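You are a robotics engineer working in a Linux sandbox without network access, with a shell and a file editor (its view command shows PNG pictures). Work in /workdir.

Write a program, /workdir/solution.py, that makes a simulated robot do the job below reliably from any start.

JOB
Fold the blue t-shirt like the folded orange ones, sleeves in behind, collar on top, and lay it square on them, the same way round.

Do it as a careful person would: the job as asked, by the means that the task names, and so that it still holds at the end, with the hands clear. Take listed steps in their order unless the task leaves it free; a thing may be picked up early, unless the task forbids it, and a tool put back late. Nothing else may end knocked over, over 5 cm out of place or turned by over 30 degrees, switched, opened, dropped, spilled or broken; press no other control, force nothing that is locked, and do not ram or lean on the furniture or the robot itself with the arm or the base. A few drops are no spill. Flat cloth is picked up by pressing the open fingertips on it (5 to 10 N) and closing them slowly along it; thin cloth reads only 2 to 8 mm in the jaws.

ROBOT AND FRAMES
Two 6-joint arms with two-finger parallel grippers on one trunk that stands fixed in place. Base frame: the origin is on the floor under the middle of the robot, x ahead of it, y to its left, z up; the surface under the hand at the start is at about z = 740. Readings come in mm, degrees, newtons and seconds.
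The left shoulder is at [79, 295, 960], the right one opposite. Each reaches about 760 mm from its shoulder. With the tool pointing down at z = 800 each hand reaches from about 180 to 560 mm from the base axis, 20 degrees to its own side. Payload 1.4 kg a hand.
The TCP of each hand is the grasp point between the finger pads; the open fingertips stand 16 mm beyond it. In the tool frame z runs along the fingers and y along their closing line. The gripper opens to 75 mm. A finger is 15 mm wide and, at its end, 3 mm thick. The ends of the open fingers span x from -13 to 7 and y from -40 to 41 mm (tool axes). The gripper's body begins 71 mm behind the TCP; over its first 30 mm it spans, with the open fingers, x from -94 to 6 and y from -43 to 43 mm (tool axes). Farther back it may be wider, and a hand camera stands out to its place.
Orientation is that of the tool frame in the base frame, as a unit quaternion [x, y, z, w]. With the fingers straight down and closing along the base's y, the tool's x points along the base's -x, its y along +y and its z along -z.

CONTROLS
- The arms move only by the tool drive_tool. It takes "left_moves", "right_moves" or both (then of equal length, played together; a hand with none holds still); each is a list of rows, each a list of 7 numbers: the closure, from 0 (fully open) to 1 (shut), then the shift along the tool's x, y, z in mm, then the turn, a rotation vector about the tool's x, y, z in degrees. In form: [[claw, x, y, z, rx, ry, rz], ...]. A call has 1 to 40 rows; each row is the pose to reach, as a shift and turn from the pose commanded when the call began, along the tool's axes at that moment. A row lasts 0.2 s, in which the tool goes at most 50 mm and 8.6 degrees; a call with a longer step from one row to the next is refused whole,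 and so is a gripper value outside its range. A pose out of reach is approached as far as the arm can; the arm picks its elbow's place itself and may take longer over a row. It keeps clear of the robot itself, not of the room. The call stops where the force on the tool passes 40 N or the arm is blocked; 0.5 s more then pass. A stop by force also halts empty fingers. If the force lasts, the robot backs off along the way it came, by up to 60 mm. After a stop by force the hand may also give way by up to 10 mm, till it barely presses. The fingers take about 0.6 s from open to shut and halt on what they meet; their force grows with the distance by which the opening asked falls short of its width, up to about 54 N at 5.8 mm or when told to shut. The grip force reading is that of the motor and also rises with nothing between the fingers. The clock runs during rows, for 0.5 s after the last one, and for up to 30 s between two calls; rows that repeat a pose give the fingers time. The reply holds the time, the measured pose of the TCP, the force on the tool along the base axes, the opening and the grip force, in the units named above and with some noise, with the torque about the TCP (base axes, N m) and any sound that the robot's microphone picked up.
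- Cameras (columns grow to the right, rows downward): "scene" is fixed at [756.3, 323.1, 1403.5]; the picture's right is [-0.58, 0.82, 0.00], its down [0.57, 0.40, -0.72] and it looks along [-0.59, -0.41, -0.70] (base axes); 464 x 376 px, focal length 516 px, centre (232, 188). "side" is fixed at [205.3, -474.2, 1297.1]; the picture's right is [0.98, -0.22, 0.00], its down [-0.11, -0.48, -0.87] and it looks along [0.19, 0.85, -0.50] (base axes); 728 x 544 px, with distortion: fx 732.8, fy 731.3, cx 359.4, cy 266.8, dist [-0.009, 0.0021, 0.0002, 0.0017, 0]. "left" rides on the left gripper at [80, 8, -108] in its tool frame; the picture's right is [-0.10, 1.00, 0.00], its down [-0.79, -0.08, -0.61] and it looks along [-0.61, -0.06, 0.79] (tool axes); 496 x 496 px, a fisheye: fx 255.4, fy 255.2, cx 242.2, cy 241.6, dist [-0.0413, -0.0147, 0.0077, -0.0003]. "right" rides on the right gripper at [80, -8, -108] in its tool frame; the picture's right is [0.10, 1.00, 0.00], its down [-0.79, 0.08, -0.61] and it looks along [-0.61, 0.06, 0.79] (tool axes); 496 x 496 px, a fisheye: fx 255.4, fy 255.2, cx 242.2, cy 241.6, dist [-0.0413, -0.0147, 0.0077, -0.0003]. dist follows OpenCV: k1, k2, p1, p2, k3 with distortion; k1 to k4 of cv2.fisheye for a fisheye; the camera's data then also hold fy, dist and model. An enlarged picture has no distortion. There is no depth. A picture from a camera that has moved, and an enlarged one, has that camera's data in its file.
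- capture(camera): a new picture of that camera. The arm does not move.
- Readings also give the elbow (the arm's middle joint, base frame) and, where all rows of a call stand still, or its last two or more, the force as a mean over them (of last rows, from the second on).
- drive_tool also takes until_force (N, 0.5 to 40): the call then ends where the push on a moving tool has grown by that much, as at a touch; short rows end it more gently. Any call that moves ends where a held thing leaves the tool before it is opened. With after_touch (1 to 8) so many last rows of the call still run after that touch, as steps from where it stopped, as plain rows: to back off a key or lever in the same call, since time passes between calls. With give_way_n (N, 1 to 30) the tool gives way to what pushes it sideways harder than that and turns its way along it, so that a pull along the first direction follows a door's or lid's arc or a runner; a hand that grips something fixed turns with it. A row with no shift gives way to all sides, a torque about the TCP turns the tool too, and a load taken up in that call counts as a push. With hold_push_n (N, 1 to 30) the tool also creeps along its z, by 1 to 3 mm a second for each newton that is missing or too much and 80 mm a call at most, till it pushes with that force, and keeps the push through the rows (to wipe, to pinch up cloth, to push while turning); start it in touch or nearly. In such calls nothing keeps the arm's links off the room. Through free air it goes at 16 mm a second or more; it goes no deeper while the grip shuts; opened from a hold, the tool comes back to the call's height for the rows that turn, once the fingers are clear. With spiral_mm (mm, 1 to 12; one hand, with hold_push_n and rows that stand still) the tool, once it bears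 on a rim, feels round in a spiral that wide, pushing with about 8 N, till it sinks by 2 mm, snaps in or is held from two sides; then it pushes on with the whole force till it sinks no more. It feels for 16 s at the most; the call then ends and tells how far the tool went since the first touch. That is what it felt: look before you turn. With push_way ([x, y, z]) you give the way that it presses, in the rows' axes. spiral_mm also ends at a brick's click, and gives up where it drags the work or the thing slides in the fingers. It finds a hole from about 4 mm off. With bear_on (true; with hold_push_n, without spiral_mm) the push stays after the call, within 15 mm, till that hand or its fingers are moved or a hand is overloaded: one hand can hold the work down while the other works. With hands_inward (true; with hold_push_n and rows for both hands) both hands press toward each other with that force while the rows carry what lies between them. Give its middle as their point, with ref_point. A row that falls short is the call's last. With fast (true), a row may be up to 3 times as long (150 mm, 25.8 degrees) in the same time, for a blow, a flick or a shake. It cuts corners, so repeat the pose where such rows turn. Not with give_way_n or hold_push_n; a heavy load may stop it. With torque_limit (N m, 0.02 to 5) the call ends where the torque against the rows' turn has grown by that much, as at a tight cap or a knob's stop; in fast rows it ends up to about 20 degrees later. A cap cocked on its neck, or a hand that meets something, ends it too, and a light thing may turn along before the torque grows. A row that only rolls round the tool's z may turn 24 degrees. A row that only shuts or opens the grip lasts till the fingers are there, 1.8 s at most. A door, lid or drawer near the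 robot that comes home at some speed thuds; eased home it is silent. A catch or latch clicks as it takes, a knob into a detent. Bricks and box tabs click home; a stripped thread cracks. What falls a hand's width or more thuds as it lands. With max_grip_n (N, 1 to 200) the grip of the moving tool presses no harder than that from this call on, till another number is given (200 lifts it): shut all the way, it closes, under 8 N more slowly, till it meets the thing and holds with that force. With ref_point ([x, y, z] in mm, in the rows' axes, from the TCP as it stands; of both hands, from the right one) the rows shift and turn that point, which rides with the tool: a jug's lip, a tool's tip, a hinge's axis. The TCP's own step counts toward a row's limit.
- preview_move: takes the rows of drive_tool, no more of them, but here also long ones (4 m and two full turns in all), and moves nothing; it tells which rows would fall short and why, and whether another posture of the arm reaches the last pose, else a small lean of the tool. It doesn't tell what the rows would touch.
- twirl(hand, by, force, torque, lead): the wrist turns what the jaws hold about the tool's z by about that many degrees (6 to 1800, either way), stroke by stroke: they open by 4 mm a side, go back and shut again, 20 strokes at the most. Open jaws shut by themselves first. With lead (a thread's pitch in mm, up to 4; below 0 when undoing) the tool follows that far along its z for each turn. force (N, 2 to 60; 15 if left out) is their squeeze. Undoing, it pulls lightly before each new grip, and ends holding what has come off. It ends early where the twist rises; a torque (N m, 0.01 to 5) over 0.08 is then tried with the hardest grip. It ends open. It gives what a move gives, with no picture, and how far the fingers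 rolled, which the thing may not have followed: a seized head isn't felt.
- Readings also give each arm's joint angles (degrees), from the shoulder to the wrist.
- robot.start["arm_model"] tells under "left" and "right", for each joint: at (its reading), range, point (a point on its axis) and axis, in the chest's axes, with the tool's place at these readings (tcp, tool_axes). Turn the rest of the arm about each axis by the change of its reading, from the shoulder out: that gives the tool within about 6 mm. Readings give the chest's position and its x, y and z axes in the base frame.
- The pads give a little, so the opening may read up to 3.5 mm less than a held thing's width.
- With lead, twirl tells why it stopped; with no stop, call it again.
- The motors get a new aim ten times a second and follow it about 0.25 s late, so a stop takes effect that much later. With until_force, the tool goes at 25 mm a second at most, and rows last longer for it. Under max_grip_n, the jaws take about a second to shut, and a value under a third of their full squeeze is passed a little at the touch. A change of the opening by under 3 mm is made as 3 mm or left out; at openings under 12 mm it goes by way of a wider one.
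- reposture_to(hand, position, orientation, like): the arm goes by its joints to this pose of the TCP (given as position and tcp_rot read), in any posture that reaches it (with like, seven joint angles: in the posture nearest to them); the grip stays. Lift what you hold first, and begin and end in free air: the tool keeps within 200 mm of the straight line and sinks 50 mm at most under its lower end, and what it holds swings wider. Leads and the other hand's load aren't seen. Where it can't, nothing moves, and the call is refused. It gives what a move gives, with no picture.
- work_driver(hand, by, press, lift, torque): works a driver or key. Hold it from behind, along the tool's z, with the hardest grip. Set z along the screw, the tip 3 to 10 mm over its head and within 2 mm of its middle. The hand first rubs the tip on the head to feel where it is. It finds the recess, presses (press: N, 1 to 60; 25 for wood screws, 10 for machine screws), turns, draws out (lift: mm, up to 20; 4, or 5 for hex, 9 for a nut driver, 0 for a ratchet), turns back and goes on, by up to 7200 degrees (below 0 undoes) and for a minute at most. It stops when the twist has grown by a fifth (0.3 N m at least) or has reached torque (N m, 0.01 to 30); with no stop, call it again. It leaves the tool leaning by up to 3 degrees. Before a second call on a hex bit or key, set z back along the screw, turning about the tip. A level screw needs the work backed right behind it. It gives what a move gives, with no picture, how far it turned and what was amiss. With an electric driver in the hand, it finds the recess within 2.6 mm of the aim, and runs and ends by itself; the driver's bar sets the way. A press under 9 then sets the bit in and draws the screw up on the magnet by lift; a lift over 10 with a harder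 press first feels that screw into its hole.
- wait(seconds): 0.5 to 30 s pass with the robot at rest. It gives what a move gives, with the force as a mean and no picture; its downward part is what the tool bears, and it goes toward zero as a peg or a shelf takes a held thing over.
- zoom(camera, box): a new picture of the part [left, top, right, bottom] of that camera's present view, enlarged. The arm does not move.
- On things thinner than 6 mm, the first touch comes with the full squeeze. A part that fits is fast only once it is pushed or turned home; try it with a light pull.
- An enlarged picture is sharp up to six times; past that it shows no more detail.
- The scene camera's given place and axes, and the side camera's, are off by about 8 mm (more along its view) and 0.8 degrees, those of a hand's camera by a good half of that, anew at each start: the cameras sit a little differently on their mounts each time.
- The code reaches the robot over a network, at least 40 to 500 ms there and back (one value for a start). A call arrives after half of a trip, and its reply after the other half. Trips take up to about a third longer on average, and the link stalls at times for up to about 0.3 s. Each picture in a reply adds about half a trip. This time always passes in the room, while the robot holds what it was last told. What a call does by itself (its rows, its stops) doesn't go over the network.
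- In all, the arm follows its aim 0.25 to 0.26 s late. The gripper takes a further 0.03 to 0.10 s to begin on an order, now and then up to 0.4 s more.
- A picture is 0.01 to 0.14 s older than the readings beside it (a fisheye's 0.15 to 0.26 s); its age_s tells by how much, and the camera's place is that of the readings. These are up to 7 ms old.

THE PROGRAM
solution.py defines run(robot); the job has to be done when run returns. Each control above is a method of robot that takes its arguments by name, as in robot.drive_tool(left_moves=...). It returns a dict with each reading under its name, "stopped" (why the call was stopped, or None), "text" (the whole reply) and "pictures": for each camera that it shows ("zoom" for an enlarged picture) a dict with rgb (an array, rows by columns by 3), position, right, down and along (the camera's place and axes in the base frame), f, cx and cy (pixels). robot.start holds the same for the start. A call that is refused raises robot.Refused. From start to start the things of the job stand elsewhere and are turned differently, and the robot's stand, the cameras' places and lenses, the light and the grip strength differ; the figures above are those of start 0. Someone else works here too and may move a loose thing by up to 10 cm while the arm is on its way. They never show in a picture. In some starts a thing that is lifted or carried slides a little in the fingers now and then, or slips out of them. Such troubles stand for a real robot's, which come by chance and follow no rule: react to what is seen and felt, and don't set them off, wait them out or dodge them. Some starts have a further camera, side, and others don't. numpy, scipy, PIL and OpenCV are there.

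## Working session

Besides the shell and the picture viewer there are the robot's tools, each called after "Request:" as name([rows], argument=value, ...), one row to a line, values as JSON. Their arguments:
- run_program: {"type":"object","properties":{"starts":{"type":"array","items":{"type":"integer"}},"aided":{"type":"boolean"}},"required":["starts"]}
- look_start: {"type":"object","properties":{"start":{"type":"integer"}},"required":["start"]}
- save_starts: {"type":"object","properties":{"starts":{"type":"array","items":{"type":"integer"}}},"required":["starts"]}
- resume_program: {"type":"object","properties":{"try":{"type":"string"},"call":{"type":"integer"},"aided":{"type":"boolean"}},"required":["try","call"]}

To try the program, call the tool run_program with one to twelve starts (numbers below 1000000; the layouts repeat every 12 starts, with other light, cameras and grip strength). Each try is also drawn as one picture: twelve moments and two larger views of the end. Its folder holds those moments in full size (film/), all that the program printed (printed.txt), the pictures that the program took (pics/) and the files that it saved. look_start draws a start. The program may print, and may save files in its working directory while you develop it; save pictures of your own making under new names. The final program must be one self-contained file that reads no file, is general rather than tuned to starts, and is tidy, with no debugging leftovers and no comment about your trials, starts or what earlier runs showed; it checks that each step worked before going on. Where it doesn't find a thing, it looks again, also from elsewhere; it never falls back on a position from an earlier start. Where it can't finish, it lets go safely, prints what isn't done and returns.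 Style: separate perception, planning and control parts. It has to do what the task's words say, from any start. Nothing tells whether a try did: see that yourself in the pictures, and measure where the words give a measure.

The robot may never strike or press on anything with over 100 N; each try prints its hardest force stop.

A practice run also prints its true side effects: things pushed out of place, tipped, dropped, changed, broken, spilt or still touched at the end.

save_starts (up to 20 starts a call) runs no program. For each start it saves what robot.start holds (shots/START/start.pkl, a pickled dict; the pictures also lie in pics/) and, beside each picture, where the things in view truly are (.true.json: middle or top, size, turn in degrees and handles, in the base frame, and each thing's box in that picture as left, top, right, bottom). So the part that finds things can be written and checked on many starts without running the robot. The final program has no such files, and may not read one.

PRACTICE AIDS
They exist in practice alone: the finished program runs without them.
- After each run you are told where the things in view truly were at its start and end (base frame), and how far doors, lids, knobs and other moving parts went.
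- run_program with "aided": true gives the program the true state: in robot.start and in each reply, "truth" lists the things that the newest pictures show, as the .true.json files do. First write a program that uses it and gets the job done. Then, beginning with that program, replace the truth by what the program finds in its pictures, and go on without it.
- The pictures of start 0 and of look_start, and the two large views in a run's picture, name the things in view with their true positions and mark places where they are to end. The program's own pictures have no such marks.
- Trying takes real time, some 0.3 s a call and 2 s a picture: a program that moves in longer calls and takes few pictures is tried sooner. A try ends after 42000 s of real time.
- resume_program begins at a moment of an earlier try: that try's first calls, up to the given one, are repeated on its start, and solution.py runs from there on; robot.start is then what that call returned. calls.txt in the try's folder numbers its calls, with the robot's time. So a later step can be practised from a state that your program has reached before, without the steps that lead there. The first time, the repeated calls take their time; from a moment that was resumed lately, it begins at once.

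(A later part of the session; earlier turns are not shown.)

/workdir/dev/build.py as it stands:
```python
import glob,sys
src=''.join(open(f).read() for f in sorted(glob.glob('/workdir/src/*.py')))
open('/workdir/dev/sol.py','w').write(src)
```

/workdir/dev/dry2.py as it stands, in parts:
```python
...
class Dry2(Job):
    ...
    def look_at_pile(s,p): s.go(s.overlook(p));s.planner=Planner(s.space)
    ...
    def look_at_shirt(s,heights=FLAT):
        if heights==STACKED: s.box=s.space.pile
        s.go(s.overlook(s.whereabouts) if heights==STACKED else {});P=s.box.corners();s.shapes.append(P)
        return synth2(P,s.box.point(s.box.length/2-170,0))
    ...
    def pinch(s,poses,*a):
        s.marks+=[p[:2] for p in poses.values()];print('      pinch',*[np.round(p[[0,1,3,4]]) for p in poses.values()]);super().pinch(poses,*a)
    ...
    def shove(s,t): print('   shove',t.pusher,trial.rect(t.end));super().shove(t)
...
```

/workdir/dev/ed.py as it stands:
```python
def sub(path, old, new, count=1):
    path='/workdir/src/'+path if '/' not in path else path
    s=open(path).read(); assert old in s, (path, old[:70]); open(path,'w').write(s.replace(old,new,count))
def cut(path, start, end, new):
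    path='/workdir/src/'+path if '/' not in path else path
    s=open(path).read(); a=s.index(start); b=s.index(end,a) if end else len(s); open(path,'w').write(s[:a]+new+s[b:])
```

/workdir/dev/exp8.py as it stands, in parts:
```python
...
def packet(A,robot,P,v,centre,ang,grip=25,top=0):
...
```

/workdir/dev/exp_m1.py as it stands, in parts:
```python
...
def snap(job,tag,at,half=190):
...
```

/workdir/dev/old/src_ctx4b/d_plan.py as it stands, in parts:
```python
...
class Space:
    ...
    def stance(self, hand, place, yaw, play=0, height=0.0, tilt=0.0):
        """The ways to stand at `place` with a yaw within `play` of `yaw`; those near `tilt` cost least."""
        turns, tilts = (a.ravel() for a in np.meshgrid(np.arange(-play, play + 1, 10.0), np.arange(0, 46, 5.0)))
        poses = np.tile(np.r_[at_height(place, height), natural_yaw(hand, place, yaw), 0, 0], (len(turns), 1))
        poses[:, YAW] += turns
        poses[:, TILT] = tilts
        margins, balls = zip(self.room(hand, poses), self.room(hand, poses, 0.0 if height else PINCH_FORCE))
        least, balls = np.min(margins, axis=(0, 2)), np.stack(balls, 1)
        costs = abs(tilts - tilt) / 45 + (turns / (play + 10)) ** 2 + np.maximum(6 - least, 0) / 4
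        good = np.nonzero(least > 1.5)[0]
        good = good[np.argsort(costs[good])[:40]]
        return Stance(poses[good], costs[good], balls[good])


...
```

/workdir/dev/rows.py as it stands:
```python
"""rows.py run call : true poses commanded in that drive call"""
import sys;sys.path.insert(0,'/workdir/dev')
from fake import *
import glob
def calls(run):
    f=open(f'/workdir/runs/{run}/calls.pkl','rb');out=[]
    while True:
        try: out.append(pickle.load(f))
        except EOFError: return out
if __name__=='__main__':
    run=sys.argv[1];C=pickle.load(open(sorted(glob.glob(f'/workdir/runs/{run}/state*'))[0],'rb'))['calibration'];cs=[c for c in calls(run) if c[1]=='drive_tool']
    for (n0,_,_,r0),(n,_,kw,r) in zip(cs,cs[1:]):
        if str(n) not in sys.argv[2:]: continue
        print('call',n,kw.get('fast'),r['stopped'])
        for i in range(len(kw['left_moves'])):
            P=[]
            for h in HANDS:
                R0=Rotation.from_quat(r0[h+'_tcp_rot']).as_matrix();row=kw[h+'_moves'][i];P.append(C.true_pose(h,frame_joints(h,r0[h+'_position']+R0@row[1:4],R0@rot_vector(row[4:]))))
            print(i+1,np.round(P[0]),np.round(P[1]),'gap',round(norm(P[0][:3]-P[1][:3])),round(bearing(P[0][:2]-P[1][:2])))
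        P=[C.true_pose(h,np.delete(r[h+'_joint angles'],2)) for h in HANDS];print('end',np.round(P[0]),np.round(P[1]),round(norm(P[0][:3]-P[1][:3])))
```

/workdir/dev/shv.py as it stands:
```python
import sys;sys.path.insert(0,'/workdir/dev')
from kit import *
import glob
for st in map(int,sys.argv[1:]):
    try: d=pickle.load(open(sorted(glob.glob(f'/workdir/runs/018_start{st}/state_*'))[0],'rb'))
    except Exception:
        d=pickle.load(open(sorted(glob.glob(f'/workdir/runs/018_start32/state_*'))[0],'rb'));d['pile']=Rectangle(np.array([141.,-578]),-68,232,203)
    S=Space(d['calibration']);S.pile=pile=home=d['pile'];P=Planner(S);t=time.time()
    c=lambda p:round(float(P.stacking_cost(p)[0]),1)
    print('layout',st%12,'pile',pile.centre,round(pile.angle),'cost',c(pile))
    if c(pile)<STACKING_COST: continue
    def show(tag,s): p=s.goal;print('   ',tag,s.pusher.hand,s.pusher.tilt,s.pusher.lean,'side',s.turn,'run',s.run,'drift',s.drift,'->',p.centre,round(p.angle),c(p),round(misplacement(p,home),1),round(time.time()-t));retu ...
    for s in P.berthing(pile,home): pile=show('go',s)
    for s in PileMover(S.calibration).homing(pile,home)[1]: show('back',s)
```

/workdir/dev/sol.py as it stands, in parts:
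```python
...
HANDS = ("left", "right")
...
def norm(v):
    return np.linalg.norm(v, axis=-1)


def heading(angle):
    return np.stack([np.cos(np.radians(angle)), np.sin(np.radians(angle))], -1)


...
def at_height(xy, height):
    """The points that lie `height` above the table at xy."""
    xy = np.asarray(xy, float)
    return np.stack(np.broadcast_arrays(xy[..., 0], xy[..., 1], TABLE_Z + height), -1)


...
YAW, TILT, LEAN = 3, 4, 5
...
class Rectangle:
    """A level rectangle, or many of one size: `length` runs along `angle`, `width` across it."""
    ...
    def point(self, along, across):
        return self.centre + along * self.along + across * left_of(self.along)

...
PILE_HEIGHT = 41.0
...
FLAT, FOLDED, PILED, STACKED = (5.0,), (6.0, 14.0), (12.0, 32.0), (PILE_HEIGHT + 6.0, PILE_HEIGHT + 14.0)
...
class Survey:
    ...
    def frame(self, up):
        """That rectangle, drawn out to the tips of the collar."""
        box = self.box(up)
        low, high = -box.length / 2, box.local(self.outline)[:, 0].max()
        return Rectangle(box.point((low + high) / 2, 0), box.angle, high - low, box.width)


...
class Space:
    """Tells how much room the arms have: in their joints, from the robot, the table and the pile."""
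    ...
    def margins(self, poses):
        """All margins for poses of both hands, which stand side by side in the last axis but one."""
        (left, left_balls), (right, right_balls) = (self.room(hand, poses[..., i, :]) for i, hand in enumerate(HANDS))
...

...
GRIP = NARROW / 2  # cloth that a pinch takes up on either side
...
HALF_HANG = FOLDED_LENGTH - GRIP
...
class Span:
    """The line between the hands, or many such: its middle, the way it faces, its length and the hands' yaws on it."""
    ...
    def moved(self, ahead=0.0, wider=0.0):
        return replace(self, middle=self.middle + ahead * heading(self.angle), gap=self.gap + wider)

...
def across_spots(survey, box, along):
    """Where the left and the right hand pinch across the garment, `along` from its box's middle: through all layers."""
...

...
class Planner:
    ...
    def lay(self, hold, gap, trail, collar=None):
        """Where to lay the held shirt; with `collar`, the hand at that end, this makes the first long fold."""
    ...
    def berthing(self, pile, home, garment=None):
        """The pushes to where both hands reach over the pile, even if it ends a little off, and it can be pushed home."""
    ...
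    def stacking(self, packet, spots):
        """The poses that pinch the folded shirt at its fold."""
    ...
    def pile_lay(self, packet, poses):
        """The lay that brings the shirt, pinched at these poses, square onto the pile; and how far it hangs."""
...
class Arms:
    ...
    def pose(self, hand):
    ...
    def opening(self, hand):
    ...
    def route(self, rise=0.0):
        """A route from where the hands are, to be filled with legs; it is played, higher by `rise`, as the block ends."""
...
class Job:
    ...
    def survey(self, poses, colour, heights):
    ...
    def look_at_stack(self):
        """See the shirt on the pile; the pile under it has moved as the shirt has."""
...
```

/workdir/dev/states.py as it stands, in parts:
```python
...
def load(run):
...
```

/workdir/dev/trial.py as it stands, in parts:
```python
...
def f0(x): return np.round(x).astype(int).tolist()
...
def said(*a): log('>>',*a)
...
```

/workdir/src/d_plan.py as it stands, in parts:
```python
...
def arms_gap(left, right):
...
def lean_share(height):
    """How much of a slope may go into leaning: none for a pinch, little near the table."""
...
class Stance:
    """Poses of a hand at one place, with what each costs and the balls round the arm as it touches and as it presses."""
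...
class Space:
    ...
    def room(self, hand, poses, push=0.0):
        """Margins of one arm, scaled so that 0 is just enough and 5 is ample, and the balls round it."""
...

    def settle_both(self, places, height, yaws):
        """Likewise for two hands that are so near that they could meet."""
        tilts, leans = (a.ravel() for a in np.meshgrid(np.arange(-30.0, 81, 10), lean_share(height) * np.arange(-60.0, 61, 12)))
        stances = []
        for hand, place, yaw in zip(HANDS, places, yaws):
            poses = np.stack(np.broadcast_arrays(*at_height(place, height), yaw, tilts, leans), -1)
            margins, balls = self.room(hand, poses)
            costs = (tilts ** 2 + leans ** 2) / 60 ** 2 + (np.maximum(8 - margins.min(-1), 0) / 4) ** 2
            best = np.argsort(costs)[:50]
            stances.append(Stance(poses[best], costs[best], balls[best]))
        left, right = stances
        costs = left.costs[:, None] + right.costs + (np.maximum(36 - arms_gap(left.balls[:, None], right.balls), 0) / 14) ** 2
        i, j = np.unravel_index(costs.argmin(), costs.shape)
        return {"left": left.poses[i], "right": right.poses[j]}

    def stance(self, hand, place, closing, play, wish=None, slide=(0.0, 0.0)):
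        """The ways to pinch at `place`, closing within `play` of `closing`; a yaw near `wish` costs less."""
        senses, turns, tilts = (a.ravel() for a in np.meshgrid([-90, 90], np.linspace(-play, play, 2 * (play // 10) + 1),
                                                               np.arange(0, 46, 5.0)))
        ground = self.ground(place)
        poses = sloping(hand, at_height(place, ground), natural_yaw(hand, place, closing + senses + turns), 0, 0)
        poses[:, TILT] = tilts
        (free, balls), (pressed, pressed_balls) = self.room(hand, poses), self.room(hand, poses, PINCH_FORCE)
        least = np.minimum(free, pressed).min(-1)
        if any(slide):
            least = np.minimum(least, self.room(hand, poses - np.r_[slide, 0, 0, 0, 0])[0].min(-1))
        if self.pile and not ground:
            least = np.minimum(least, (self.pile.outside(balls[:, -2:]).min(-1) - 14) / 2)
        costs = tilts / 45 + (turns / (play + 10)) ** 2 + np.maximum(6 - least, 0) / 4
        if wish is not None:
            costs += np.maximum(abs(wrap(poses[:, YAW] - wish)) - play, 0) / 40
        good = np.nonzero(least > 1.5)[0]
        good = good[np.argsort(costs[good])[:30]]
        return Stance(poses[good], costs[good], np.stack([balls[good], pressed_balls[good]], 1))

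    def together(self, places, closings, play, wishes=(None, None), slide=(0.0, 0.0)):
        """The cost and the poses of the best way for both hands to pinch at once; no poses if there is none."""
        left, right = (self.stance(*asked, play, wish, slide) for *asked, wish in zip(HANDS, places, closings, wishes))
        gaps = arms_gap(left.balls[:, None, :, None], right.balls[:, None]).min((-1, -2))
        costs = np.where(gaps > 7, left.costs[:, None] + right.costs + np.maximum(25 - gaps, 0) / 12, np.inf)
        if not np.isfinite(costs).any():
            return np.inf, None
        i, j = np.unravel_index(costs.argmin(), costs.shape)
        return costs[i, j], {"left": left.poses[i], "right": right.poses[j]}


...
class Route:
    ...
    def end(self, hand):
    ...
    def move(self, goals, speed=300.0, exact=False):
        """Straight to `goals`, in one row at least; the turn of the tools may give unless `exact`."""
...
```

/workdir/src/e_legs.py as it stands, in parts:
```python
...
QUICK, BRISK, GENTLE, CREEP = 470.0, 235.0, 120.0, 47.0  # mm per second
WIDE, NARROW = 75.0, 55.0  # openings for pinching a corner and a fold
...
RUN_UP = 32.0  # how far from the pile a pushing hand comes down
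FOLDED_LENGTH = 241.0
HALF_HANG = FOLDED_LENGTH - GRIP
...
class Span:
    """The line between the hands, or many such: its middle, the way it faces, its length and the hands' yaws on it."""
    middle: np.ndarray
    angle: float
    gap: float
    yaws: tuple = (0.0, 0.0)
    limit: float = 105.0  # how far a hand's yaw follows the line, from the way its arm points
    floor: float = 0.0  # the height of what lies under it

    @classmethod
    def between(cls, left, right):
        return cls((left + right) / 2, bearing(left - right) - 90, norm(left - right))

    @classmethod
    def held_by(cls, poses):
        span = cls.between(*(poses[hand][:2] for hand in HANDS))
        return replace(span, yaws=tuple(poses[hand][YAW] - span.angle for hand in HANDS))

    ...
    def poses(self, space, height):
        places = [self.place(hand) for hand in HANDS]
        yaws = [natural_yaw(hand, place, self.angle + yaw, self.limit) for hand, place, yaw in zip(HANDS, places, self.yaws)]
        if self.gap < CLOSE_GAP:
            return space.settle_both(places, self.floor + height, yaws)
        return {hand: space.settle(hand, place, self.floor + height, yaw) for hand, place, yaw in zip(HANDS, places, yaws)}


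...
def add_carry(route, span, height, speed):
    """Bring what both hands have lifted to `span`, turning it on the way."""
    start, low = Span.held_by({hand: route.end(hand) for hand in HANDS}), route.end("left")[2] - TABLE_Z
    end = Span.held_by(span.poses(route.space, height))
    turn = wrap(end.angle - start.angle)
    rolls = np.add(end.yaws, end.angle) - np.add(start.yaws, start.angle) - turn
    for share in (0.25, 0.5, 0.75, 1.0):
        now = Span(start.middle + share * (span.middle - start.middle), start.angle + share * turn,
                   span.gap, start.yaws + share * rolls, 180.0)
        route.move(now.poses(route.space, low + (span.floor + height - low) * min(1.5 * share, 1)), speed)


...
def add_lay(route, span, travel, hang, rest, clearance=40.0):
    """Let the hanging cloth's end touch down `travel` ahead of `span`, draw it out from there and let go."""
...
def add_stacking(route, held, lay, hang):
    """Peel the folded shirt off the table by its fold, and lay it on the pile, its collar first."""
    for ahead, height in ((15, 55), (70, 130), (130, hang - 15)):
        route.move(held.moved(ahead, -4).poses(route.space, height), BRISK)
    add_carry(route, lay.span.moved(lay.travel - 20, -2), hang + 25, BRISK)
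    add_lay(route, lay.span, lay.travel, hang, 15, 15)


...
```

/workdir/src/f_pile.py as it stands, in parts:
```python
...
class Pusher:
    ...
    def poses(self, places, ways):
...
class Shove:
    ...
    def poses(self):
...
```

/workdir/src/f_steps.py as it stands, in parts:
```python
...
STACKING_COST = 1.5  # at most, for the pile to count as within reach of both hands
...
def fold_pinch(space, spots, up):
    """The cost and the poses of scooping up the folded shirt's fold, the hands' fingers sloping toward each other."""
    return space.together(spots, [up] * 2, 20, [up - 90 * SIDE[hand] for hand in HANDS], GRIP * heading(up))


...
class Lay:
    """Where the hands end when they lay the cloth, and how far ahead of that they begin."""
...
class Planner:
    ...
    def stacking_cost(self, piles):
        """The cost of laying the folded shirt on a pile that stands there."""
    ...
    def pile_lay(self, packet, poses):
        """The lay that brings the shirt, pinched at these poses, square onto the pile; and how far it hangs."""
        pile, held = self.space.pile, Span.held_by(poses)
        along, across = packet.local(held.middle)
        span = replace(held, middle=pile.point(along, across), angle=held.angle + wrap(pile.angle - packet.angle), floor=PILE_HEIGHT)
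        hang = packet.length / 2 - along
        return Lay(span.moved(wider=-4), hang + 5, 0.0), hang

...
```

View /tmp/m.png

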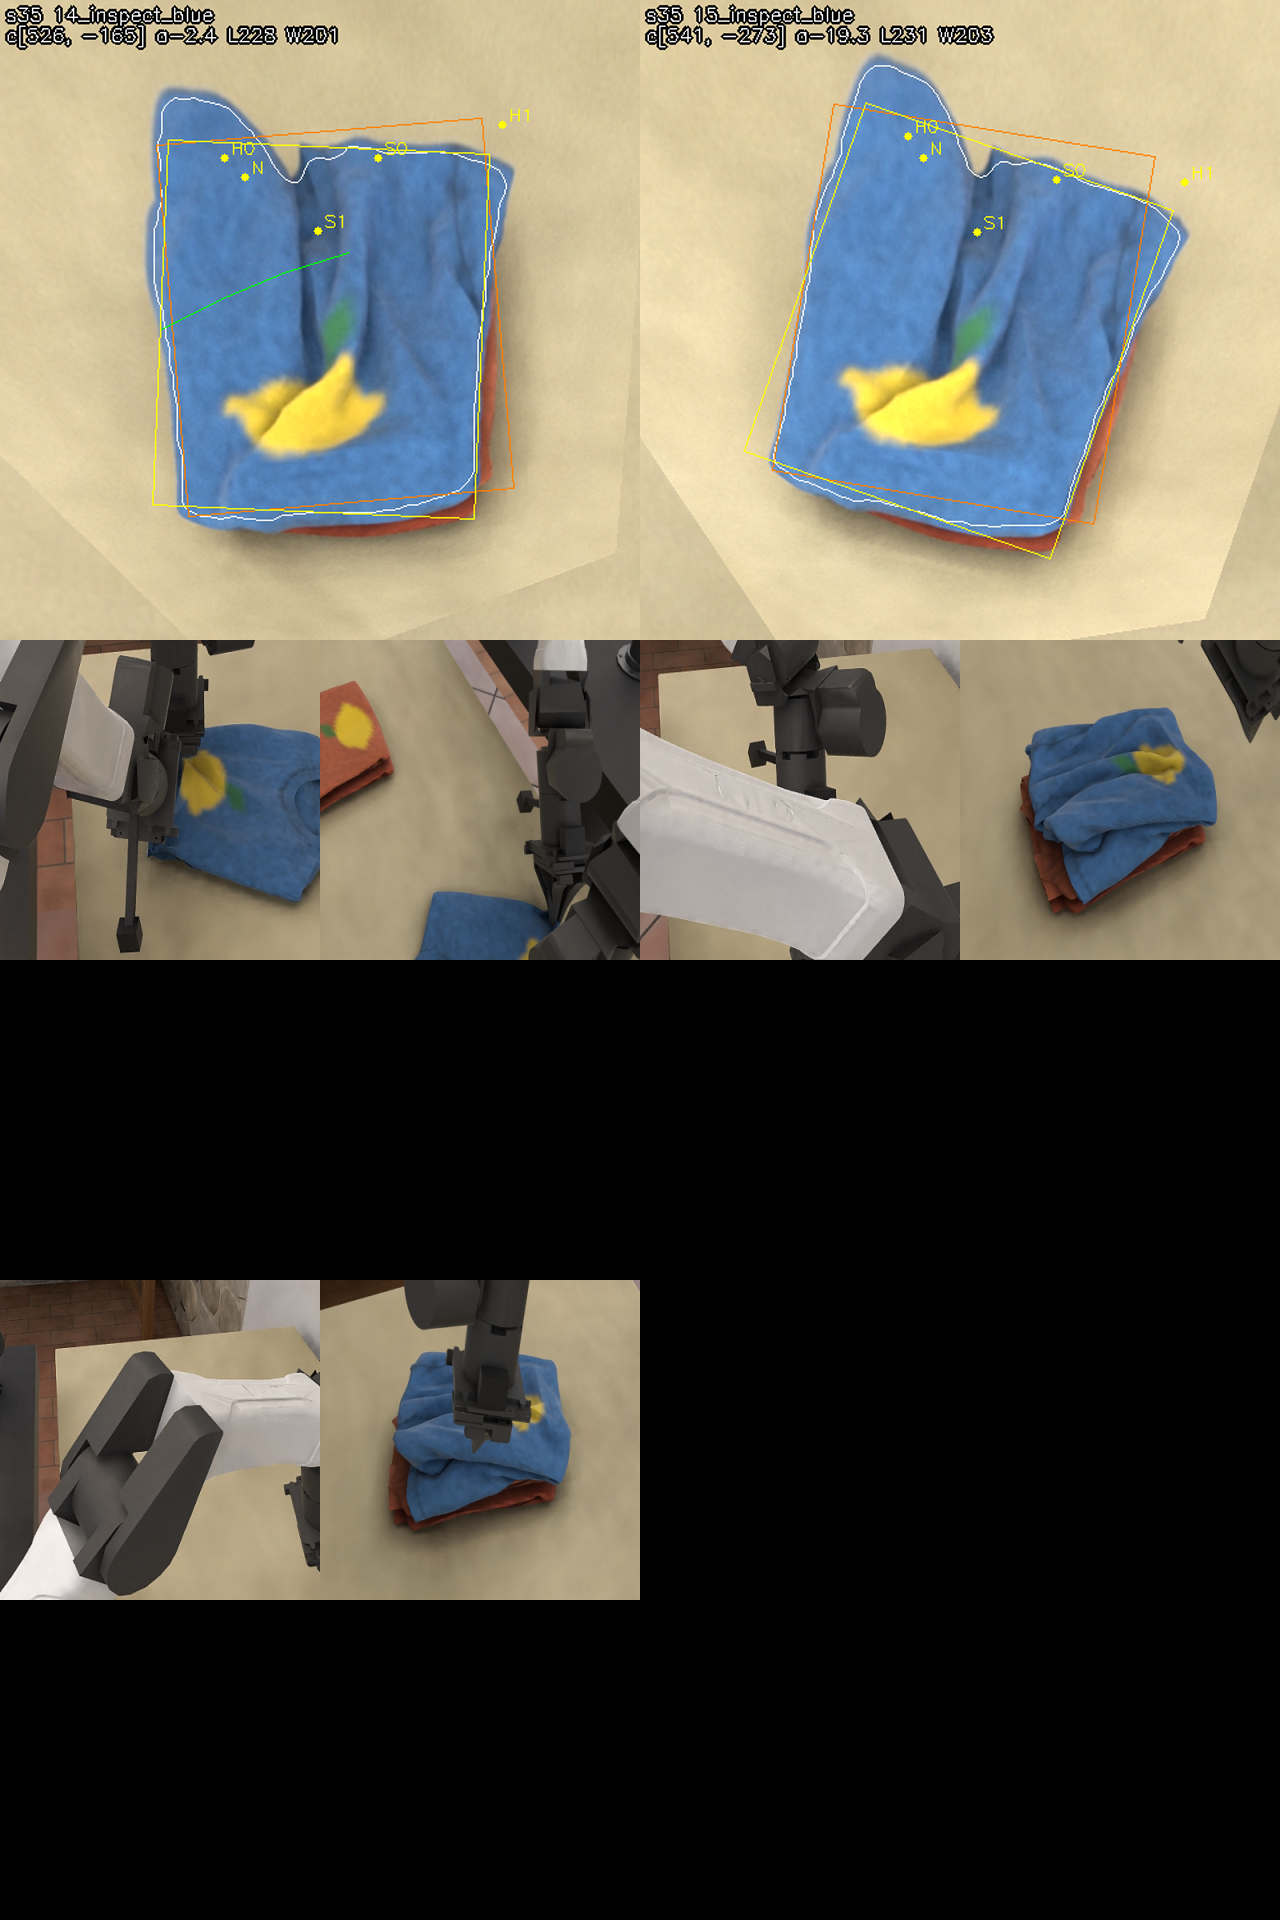

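```bash
cd /workdir; grep "drive_tool" runs/026_start35/log.txt | cut -c1-170 | sed -n 5,9p; python3 dev/rows.py 026_start35 179 | awk 'NR%2==1'; cat > /tmp/d.py <<'E'
import sys;sys.path.insert(0,'/workdir/dev')
from kit import *
d=pickle.load(open('/workdir/runs/024_start35/state_153_stack.pkl','rb'));C=d['calibration'];C.errors={h:np.zeros(12) for h in HANDS}
sp=Space(C)
def m(x,y,a,yaws):
    pile=Rectangle(np.array([x,y],float),a,240,210)
    s=Span(pile.point(-120+GRIP,0),a,126,yaws,180,floor=PILE_HEIGHT);out=[]
    for ahead,h in((-40,15),(0,15),(HALF_HANG+5,HALF_HANG+20)):
        P=s.moved(ahead).poses(sp,h);out.append(sp.margins(np.array([P[k] for k in HANDS])).min())
    return out
for yaws in((70,90),):
  for a in(-35,-20,-5):
    print(yaws,a)
    for x in(360,400,440,480,520,560):
        print(x,' | '.join(' '.join(f'{v:3.0f}' for v in m(x,y,a,yaws)) for y in(-50,-100,-150,-200,-250,-300,)))
E
python3 /tmp/d.py
```

```text
#169 drive_tool t=263.4 real=1/47 rows=8 {'fast': True} L [285, 285, 1125] F[-2, 0, -1] w39.5 R [319, -244, 1096] F[0, -1, 1] w0.0 
#173 drive_tool t=271.7 real=100/149 rows=31 {'fast': True} L [345, 372, 764] F[-2, 1, 11] w6.6 R [302, 228, 764] F[-2, -1, 8] w4.6 
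#179 drive_tool t=281.5 real=154/331 rows=40 {'fast': True} L [423, -112, 817] F[6, -4, 0] w20.2 R [425, -256, 812] F[4, 0, -1] w19.6 
#181 drive_tool t=284.1 real=40/373 rows=6 {'fast': False} L [359, -82, 906] F[5, -6, 0] w40.1 R [390, -260, 901] F[2, 0, -3] w39.6 
#185 drive_tool t=286.7 real=1/377 rows=7 {'fast': True} L [251, 178, 1124] F[0, -2, 2] w40.1 R [343, -234, 1097] F[-1, -1, -2] w39.6 
call 179 True None
2 [356. 371. 809. -92.  -3.  -4.] [312. 266. 857.  71.  53. -12.] gap 124 67
4 [406. 350. 884. -98.   6.  14.] [359. 235. 931.  76.  55.  11.] gap 132 68
6 [433. 338. 919. -97.   1.   7.] [385. 219. 966.  73.  55.  -7.] gap 137 68
8 [461. 327. 954. -98.  -3.   1.] [ 411.  204. 1000.   69.   55.  -24.] gap 141 68
10 [490. 256. 972. -94.  -3.   9.] [ 449.  130. 1010.   76.   61.   -9.] gap 138 72
12 [515. 194. 988. -91.   8.  13.] [ 482.   65. 1018.   80.   57.   -8.] gap 137 75
14 [ 537.  141. 1001.  -88.   28.   14.] [ 510.   10. 1026.   80.   41.  -20.] gap 136 78
16 [ 563.   78. 1013.  -85.   35.   22.] [ 543.  -55. 1031.   82.   40.  -26.] gap 135 82
18 [ 592.    7. 1024.  -82.   28.   38.] [ 581. -127. 1034.   86.   53.  -27.] gap 135 85
20 [ 614.  -47. 1023.  -80.   43.   38.] [ 610. -180. 1026.   87.   33.  -34.] gap 133 88
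22 [ 637. -100. 1021.  -77.   58.   38.] [ 640. -232. 1019.   88.   14.  -40.] gap 132 91
24 [ 657.  -97. 1012.  -77.   58.   50.] [ 660. -229. 1010.   84.   17.  -52.] gap 133 92
26 [ 657.  -97. 1012.  -77.   58.   50.] [ 660. -229. 1010.   84.   17.  -52.] gap 133 92
28 [657. -96. 997. -77.  47.  50.] [ 661. -227.  996.   88.   33.  -40.] gap 131 92
30 [605. -98. 961. -76.  48.  34.] [ 611. -225.  959.   90.   32.  -32.] gap 126 92
32 [ 559. -100.  915.  -75.   46.   18.] [ 566. -220.  910.   92.   29.  -25.] gap 120 94
34 [ 519. -100.  856.  -75.   41.    2.] [ 529. -213.  851.   93.   23.  -17.] gap 113 95
36 [ 481. -101.  814.  -74.   35.   -7.] [ 492. -208.  808.   94.   24.  -12.] gap 108 96
38 [ 445. -103.  790.  -74.   29.   -8.] [ 457. -207.  782.   94.   31.  -10.] gap 105 97
40 [ 425. -104.  789.  -74.   29.   -8.] [ 437. -208.  781.   94.   31.  -10.] gap 105 97
(70, 90) -35
360   7   7  12 |   7   7   7 |   7   7   8 |   7   7   9 |   7   8  -1 |   7   8 -42
400   7   8  14 |   8   8  12 |   8   7   9 |   7   7   7 |   7   8 -28 |   9   7 -63
440   8   8  12 |   8   7   7 |   7   7   9 |   7   7 -18 |   7   8 -50 |   8   7 -86
480   8   8  11 |   8   7  10 |   7   8  -8 |   7   7 -41 |   8   7 -75 |   7   7 -99
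520   8   7   8 |   7   8  -3 |   7   7 -37 |   8   7 -67 |   7   7 -99 |   7  -2 -99
560   7   7  -6 |   8   7 -36 |   7   7 -64 |   7   7 -96 |   7   7 -99 |   7 -30 -99
(70, 90) -20
360   7   7   8 |   7   7   8 |   7   8   7 |   7   8   7 |   7   8   9 |   7   8 -15
400   7   7   7 |   7   7  10 |   7   8   9 |   8   8   7 |   8   8   2 |   8   9 -37
440   7   7   8 |   7   8   8 |   8   8   7 |   8   8   8 |   8   8 -29 |   8   8 -61
480   7   7   8 |   7   8  10 |   8   8   9 |   8   8 -24 |   8   8 -54 |   8   7 -87
520   7   8  10 |   8   8   8 |   8   9 -24 |   8   8 -51 |   9   7 -81 |   7   7 -99
560   8   9   2 |   8   8 -28 |   9   8 -52 |   8   7 -80 |   7   7 -99 |   7 -25 -99
(70, 90) -5
360   7   8   7 |   7   7   8 |   4   7   8 |  -2   2   8 |  -6  -3   7 | -10  -6   7
400   8   8   8 |   7   8   9 |   7   7   7 |   3   5   7 |  -2   0   8 |  -6  -3   6
440   8   7   9 |   8   8  11 |   7   8   7 |   6   7   8 |   1   4   8 |  -2   1 -26
480   8   8   7 |   8   8   7 |   8   8   8 |   7   8   8 |   4   7 -23 |   1   4 -52
520   8   8  12 |   8   8   8 |   8   8   7 |   8   8 -24 |   7   7 -50 |   4   6 -79
560   8   8  10 |   8   8  -3 |   8   8 -29 |   8   8 -53 |   7   7 -80 |   7   8 -99
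```

```bash
cd /workdir/dev; python3 - <<'E'
from ed import *
cut('d_plan.py','    def settle_both(','    def stance(','''    def settle_both(self, places, height, yaws, held_tilts):
        """Likewise for two hands so near that they could meet. A change of tilt wrings the cloth; a lean only bends it."""
        tilts, leans = (a.ravel() for a in np.meshgrid(np.arange(-50.0, 81, 5), lean_share(height) * np.arange(-70.0, 71, 7)))
        stances = []
        for hand, place, yaw, held in zip(HANDS, places, yaws, held_tilts):
            poses = np.stack(np.broadcast_arrays(*at_height(place, height), yaw, tilts, leans), -1)
            margins, balls = self.room(hand, poses)
            costs = ((tilts - held) / 40) ** 2 + (leans / 70) ** 2 + (np.maximum(7 - margins.min(-1), 0) / 3) ** 2
            best = np.argsort(costs)[:130]
            stances.append(Stance(poses[best], costs[best], balls[best]))
        left, right = stances
        costs = left.costs[:, None] + right.costs + (np.maximum(36 - arms_gap(left.balls[:, None], right.balls), 0) / 14) ** 2
        i, j = np.unravel_index(costs.argmin(), costs.shape)
        return {"left": left.poses[i], "right": right.poses[j]}

''')
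sub('e_legs.py','''    floor: float = 0.0  # the height of what lies under it
''','''    floor: float = 0.0  # the height of what lies under it
    tilts: tuple = (0.0, 0.0)  # of the hands, as they pinched
''')
sub('e_legs.py','''        return replace(span, yaws=tuple(poses[hand][YAW] - span.angle for hand in HANDS))''','''        return replace(span, yaws=tuple(poses[hand][YAW] - span.angle for hand in HANDS),
                       tilts=tuple(poses[hand][TILT] for hand in HANDS))''')
sub('e_legs.py','self.floor + height, yaws)','self.floor + height, yaws, self.tilts)')
sub('e_legs.py','span.gap, start.yaws + share * rolls, 180.0)','span.gap, start.yaws + share * rolls, 180.0, 0.0, start.tilts + share * np.subtract(end.tilts, start.tilts))')
E
cat > exp_m3.py <<'E'
from exp_m1 import *
class M3(Trial):
    fixed={}
    def stack(s):
        s.step='stack';survey=s.look_at_shirt(FOLDED);packet=survey.frame(survey.centre-survey.print_centre)
        s.look_at_pile(s.space.pile.centre);s.pile_home=s.space.pile;s.shove(s.planner.berthing(s.space.pile,s.pile_home,packet)[0]);s.look_at_pile(s.space.pile.centre)
        poses=s.planner.stacking(packet,across_spots(survey,packet,GRIP+8-packet.length/2));s.pinch(poses,NARROW,(GRIP-3)*packet.along)
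        poses={h:s.arms.pose(h) for h in HANDS};held=Span.held_by(poses);lay,hang=s.planner.pile_lay(packet,poses)
        def show(tag): said(tag,*[(f0(s.arms.pose(h)),s.arms.opening(h)) for h in HANDS],norm(s.arms.pose('left')[:3]-s.arms.pose('right')[:3]));snap(s,tag,np.mean([s.arms.pose(h)[:3] for h in HANDS],0)-[0,0,100],170)
        with s.arms.route() as r:
            for ahead,height in((15,55),(70,130),(130,hang-15),(130,hang+30)): r.move(held.moved(ahead,-4).poses(r.space,height),BRISK)
        show('lift')
        with s.arms.route() as r: add_carry(r,lay.span.moved(lay.travel-20,-2),hang+25,BRISK)
        show('carry')
        with s.arms.route() as r: add_lay(r,lay.span,lay.travel,hang,15,15);said(*[f0(w) for w in r.wish])
        s.step='inspect';s.look_at_stack();snap(s,'stack',at_height(s.space.pile.centre,30),170)
E
cd ..; python3 dev/build.py; python3 dev/dry2.py 35 2>&1 | cut -c1-250; cat dev/snaps.py
```

```text
strip c[406, 122] a-83.5 L470 W204
   packet [320. 280.] 10.0 238.5 0.9 [ 80. 100.]
      pinch [475. 134.  -4.   0.] [335. 119.  16.  30.]
   shove Pusher(hand='right', width=0, tilt=-12, lean=10, cost=1.0) c[533, -174] a3.3 L232 W201
      pinch [310. 353. -80.   0.] [336. 206. 100.  35.]
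   shove Pusher(hand='right', width=0, tilt=-12, lean=22, cost=1.5) c[548, -278] a-11.0 L232 W201
  time 94 sim 63
import cv2,glob,sys,numpy as np
c=[]
for run in sys.argv[1:]:
    a=[cv2.imread(f) for f in sorted(glob.glob(f'/workdir/runs/{run}/snap*'))];t=[cv2.resize(cv2.imread(f),(400,400)) for f in sorted(glob.glob(f'/workdir/runs/{run}/top*blue*'))[-4:]]
    c+=[x[:,i:i+400] for x in a for i in range(0,x.shape[1],400)]+t
while len(c)%4:c.append(c[0]*0)
cv2.imwrite('/tmp/m.png',np.vstack([np.hstack(c[i:i+4]) for i in range(0,len(c),4)]))
```

Request:
resume_program(try="024_start35", call=153, aided=true)

```text
start 35: the program ran to its end; ended at 296 s after 38 calls; force stops 0; side effects: ct pile was pushed out of place; picture: runs/027_start35/film.png
truly, at the start (base frame, mm): blue t-shirt middle [500.0, 82.0, 766.0], its own corners (two of the hem, then the upper outer ends) [[446.0, 57.0, 746.0], [470.0, 105.0, 742.0], [511.0, 49.0, 741.0], [493.0, 228.0, 747.0]], the middle of its top edge [539.0, 122.0, 742.0], 20% lying open; folded orange t-shirt middle [569.0, -292.0, 771.0], turned -111.0 degrees
truly, at the end (base frame, mm): blue t-shirt middle [553.0, -216.0, 793.0], its own corners (two of the hem, then the upper outer ends) [[675.0, -185.0, 796.0], [646.0, -297.0, 786.0], [622.0, -256.0, 787.0], [593.0, -232.0, 787.0]], the middle of its top edge [665.0, -214.0, 786.0], 29% lying open; folded orange t-shirt middle [569.0, -229.0, 771.0], turned -97.0 degrees; folded orange t-shirt middle [566.0, -231.0, 750.0], turned -100.0 degrees
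0 steps ['>> DONE\n']
```

```bash
cd /workdir; grep -h '^>>' runs/027_start35/log.txt | cut -c1-900 | tail -n +6; python3 dev/snaps.py 027_start35
```

```text
>> pile c[548, -278] a-20.8 L230 W201
>> shove Pusher(hand='right', width=0, tilt=-12, lean=10, cost=1.0) from c[548, -278] a-20.8 L230 W201 to c[544, -218] a-7.1 L230 W201 goal c[525, -161] a6.5 L230 W201 [574, -403, 740, -111, -12, 10] [601, -319, 740, -94, -12, 10]
>> LOOK 13_stack_orange area 42900 print 7262 cut False centre [549, -216] {'top_z': 775.0, 'lies_open': 0.31}
>> truth [('blue t-s', [406, 279, 753], None, None), ('folded o', [571, -223, 771], -97.0, 0), ('folded o', [568, -225, 750], -100.0, 0)]
>> pile c[548, -217] a-7.5 L232 W202
>> pinch ('l', [344, 366, -98, 0], 'err', [-2, 3, 4], 6.6) ('r', [303, 241, 72, 45], 'err', [-5, 4, 7], 8.8)
>> pile lay [460, -198] -9 127 210
>> lift ([463, 322, 977, -98, 0, 6], 6.4) ([423, 204, 980, 72, 50, 7], 5.0) 125.4100650958772
>> SNAP lift HH 106 SS 21 [[477.0, 301.0, 775.0], [429.0, 207.0, 768.0], [434.0, 257.0, 824.0], [442.0, 253.0, 843.0]] [459.0, 290.0, 783.0]
>> carry ([655, -171, 1009, -89, 59, 69], 6.2) ([635, -279, 1014, 83, 46, -33], 5.0) 109.20038031661281
>> SNAP carry HH 70 SS 36 [[660.0, -214.0, 822.0], [629.0, -274.0, 802.0], [629.0, -238.0, 857.0], [628.0, -226.0, 891.0]] [656.0, -211.0, 837.0]
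>> [[663, -167, 1016, -87, 60, 70], [643, -290, 1016, 83, 45, -35]] [[683, -169, 1006, -87, 60, 70], [663, -295, 1006, 83, 45, -42]] [[683, -169, 991, -87, 60, 70], [663, -295, 991, 83, 45, -35]] [[656, -165, 975, -87, 48, 68], [637, -290, 975, 83, 45, -28]] [[630, -161, 958, -87, 37, 65], [610, -286, 958, 83, 45, -21]] [[604, -157, 941, -87, 25, 63], [584, -282, 941, 83, 45, -14]] [[584, -153, 914, -87, 22, 58], [564, -279, 914, 83, 45, -12]] [[564, -150, 886, -87, 20, 53], [544, -276, 886, 83, 45, -10]] [[544, -147, 859, -87, 18, 48], [524, -273, 859, 83, 45, -7]] [[524, -144, 831, -87, 15, 42], [504, -269, 831, 83, 45, -5]] [[497, -140, 814, -87, 12, 38], [477, -265, 814, 83, 45, -4]] [[470, -135, 796, -87, 10, 33], [450, -261, 796, 83, 45, -3]] [[460, -134, 796, -87, 10, 33], [440, -259, 796, 83, 45, -3]] [[450, -132, 796, -87, 10, 33], [430, -258, 796, 83, 45, -3]] [[450, -132, 796,
>> LOOK 14_inspect_blue area 46431 print 5993 cut False centre [541, -207] {'top_z': 820.0, 'lies_open': 0.29}
>> truth [('blue t-s', [555, -210, 793], None, None), ('folded o', [571, -223, 771], -97.0, 0), ('folded o', [568, -225, 750], -100.0, 0)]
>> box c[538, -207] a-12.8 L217 W215 ragged 11 -18
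>> frame c[543, -208] a-12.8 L229 W215
>> SNAP stack HH 116 SS 38 [[675.0, -185.0, 796.0], [646.0, -297.0, 786.0], [622.0, -256.0, 787.0], [593.0, -232.0, 787.0]] [665.0, -214.0, 786.0]
>> DONE
>> END [{'name': 'blue t-shirt', 'centre': [553.0, -216.0, 793.0], 'corners': [[622.0, -350.0, 778.0], [683.0, -136.0, 782.0], [467.0, -94.0, 789.0], [429.0, -291.0, 789.0]], 'top_z': 820.0, 'own_corners': [[675.0, -185.0, 796.0], [646.0, -297.0, 786.0], [622.0, -256.0, 787.0], [593.0, -232.0, 787.0]], 'lies_open': 0.29, 'neck': [665.0, -214.0, 786.0]}, {'name': 'folded orange t-shirt', 'centre': [569.0, -229.0, 771.0], 'size': [215.0, 244.0, 21.0], 'yaw': -97.0, 'tilt': 0, 'foot_top_z': [761.0, 781.0]}, {'name': 'folded orange t-shirt', 'centre': [566.0, -231.0, 750.0], 'size': [215.0, 244.0, 21.0], 'yaw': -100.0, 'tilt': 0, 'foot_top_z': [738.0, 762.0]}]
```

View /tmp/m.png

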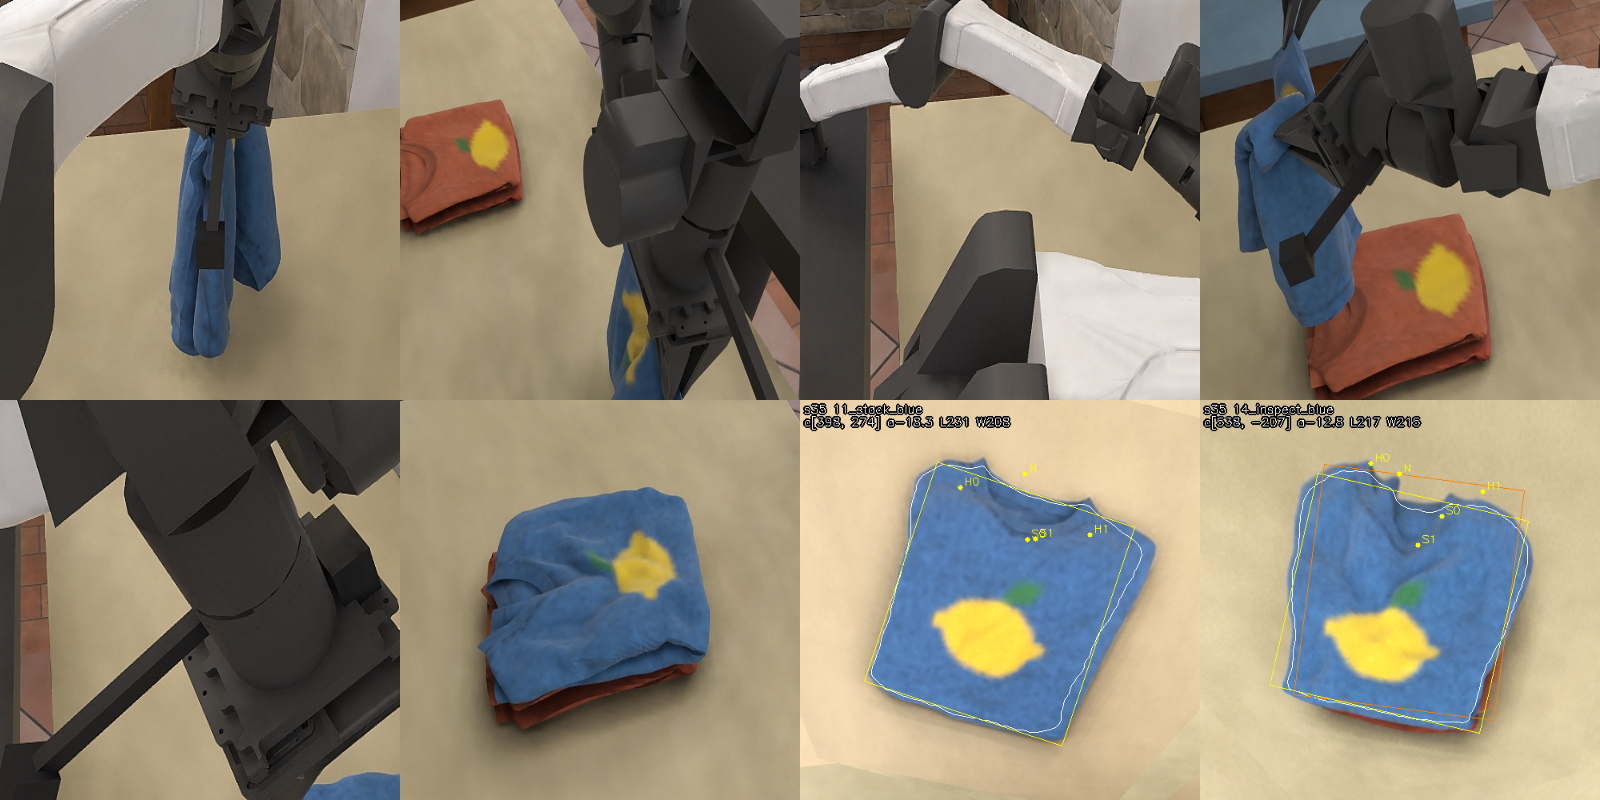

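```bash
cd /workdir/dev; python3 - <<'E'
from ed import *
sub('d_plan.py','''    def stance(self, hand, place, closing, play, wish=None, slide=(0.0, 0.0)):
        """The ways to pinch at `place`, closing within `play` of `closing`; a yaw near `wish` costs less."""''','''    def stance(self, hand, place, closing, play, wish=None, slide=(0.0, 0.0), tilt=0.0):
        """The ways to pinch at `place`, closing within `play` of `closing`; those near the yaw `wish` and `tilt` cost less."""''')
sub('d_plan.py','costs = tilts / 45 + (turns','costs = abs(tilts - tilt) / 45 + (turns')
sub('d_plan.py','wishes=(None, None), slide=(0.0, 0.0)):','wishes=(None, None), slide=(0.0, 0.0), tilts=(0.0, 0.0)):')
sub('d_plan.py','''(self.stance(*asked, play, wish, slide) for *asked, wish in zip(HANDS, places, closings, wishes))''','''(self.stance(*asked, play, wish, slide, tilt)
                       for *asked, wish, tilt in zip(HANDS, places, closings, wishes, tilts))''')
sub('f_steps.py','''for hand in HANDS], GRIP * heading(up))''','''for hand in HANDS], GRIP * heading(up), (35, 10))''')
sub('f_steps.py','Lay(span.moved(wider=-4), hang + 5','Lay(span.moved(wider=TAUT), hang + 5')
sub('e_legs.py','FOLDED_LENGTH = 241.0','TAUT = 10.0  # by so much the soft arms are told to spread beyond the cloth between them\nFOLDED_LENGTH = 241.0')
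sub('e_legs.py','held.moved(ahead, -4)','held.moved(ahead, TAUT)')
sub('e_legs.py','lay.span.moved(lay.travel - 20, -2)','lay.span.moved(lay.travel - 20)')
sub('/workdir/dev/exp_m3.py','held.moved(ahead,-4)','held.moved(ahead,TAUT)')
sub('/workdir/dev/exp_m3.py','lay.travel-20,-2','lay.travel-20')
sub('/workdir/dev/exp_m3.py',''';s.shove(s.planner.berthing(s.space.pile,s.pile_home,packet)[0]);s.look_at_pile(s.space.pile.centre)''','''
        while s.planner.stacking_cost(s.space.pile)>STACKING_COST: s.shove(s.planner.berthing(s.space.pile,s.pile_home,packet)[0]);s.look_at_pile(s.space.pile.centre)''')
sub('/workdir/dev/exp_m3.py',';said(*[f0(w) for w in r.wish])','')
E
cd ..; python3 dev/build.py
```

```text
(no output)
```

Request:
resume_program(try="024_start35", call=153, aided=true)

```text
start 35: the program ran to its end; ended at 287 s after 38 calls; force stops 0; side effects: ct pile was pushed out of place; picture: runs/028_start35/film.png
truly, at the start (base frame, mm): blue t-shirt middle [500.0, 82.0, 766.0], its own corners (two of the hem, then the upper outer ends) [[446.0, 57.0, 746.0], [470.0, 105.0, 742.0], [511.0, 49.0, 741.0], [493.0, 228.0, 747.0]], the middle of its top edge [539.0, 122.0, 742.0], 20% lying open; folded orange t-shirt middle [569.0, -292.0, 771.0], turned -111.0 degrees
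truly, at the end (base frame, mm): blue t-shirt middle [542.0, -173.0, 792.0], its own corners (two of the hem, then the upper outer ends) [[641.0, -129.0, 791.0], [639.0, -250.0, 798.0], [625.0, -209.0, 789.0], [605.0, -180.0, 786.0]], the middle of its top edge [662.0, -156.0, 784.0], 32% lying open; folded orange t-shirt middle [555.0, -184.0, 771.0], turned -87.0 degrees; folded orange t-shirt middle [553.0, -178.0, 750.0], turned -90.0 degrees
0 steps ['>> DONE\n']
```

```bash
cd /workdir; grep -h '^>>' runs/028_start35/log.txt | cut -c1-400 | tail -n 14; python3 dev/snaps.py 028_start35
```

```text
>> pile c[532, -175] a4.3 L230 W202
>> pinch ('l', [343, 365, -88, 20], 'err', [1, 6, 5], 6.6) ('r', [301, 238, 72, 40], 'err', [-5, 4, 5], 8.6)
>> pile lay [444, -174] 2 148 207
>> lift ([465, 328, 974, -88, 20, 6], 6.2) ([419, 196, 968, 72, 45, -7], 4.3) 140.1793691122848
>> SNAP lift HH 112 SS 16 [[471.0, 303.0, 773.0], [428.0, 202.0, 753.0], [445.0, 261.0, 808.0], [453.0, 250.0, 816.0]] [500.0, 260.0, 770.0]
>> carry ([625, -97, 1008, -67, 65, 20], 6.2) ([633, -230, 1011, 95, 37, -34], 4.1) 133.28120083513656
>> SNAP carry HH 91 SS 26 [[632.0, -145.0, 824.0], [633.0, -232.0, 799.0], [626.0, -182.0, 851.0], [634.0, -183.0, 876.0]] [660.0, -177.0, 833.0]
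>> LOOK 14_inspect_blue area 48550 print 5762 cut False centre [529, -169] {'top_z': 816.0, 'lies_open': 0.32}
>> truth [('blue t-s', [544, -167, 792], None, None), ('folded o', [557, -178, 771], -87.0, 0), ('folded o', [555, -172, 750], -90.0, 0)]
>> box c[525, -169] a0.4 L218 W224 ragged 12 -19
>> frame c[530, -169] a0.4 L228 W224
>> SNAP stack HH 121 SS 35 [[641.0, -129.0, 791.0], [639.0, -250.0, 798.0], [625.0, -209.0, 789.0], [605.0, -180.0, 786.0]] [662.0, -156.0, 784.0]
>> DONE
>> END [{'name': 'blue t-shirt', 'centre': [542.0, -173.0, 792.0], 'corners': [[425.0, -266.0, 788.0], [632.0, -308.0, 782.0], [635.0, -46.0, 780.0], [426.0, -70.0, 792.0]], 'top_z': 816.0, 'own_corners': [[641.0, -129.0, 791.0], [639.0, -250.0, 798.0], [625.0, -209.0, 789.0], [605.0, -180.0, 786.0]], 'lies_open': 0.32, 'neck': [662.0, -156.0, 784.0]}, {'name': 'folded orange t-shirt', 'centre': [
```

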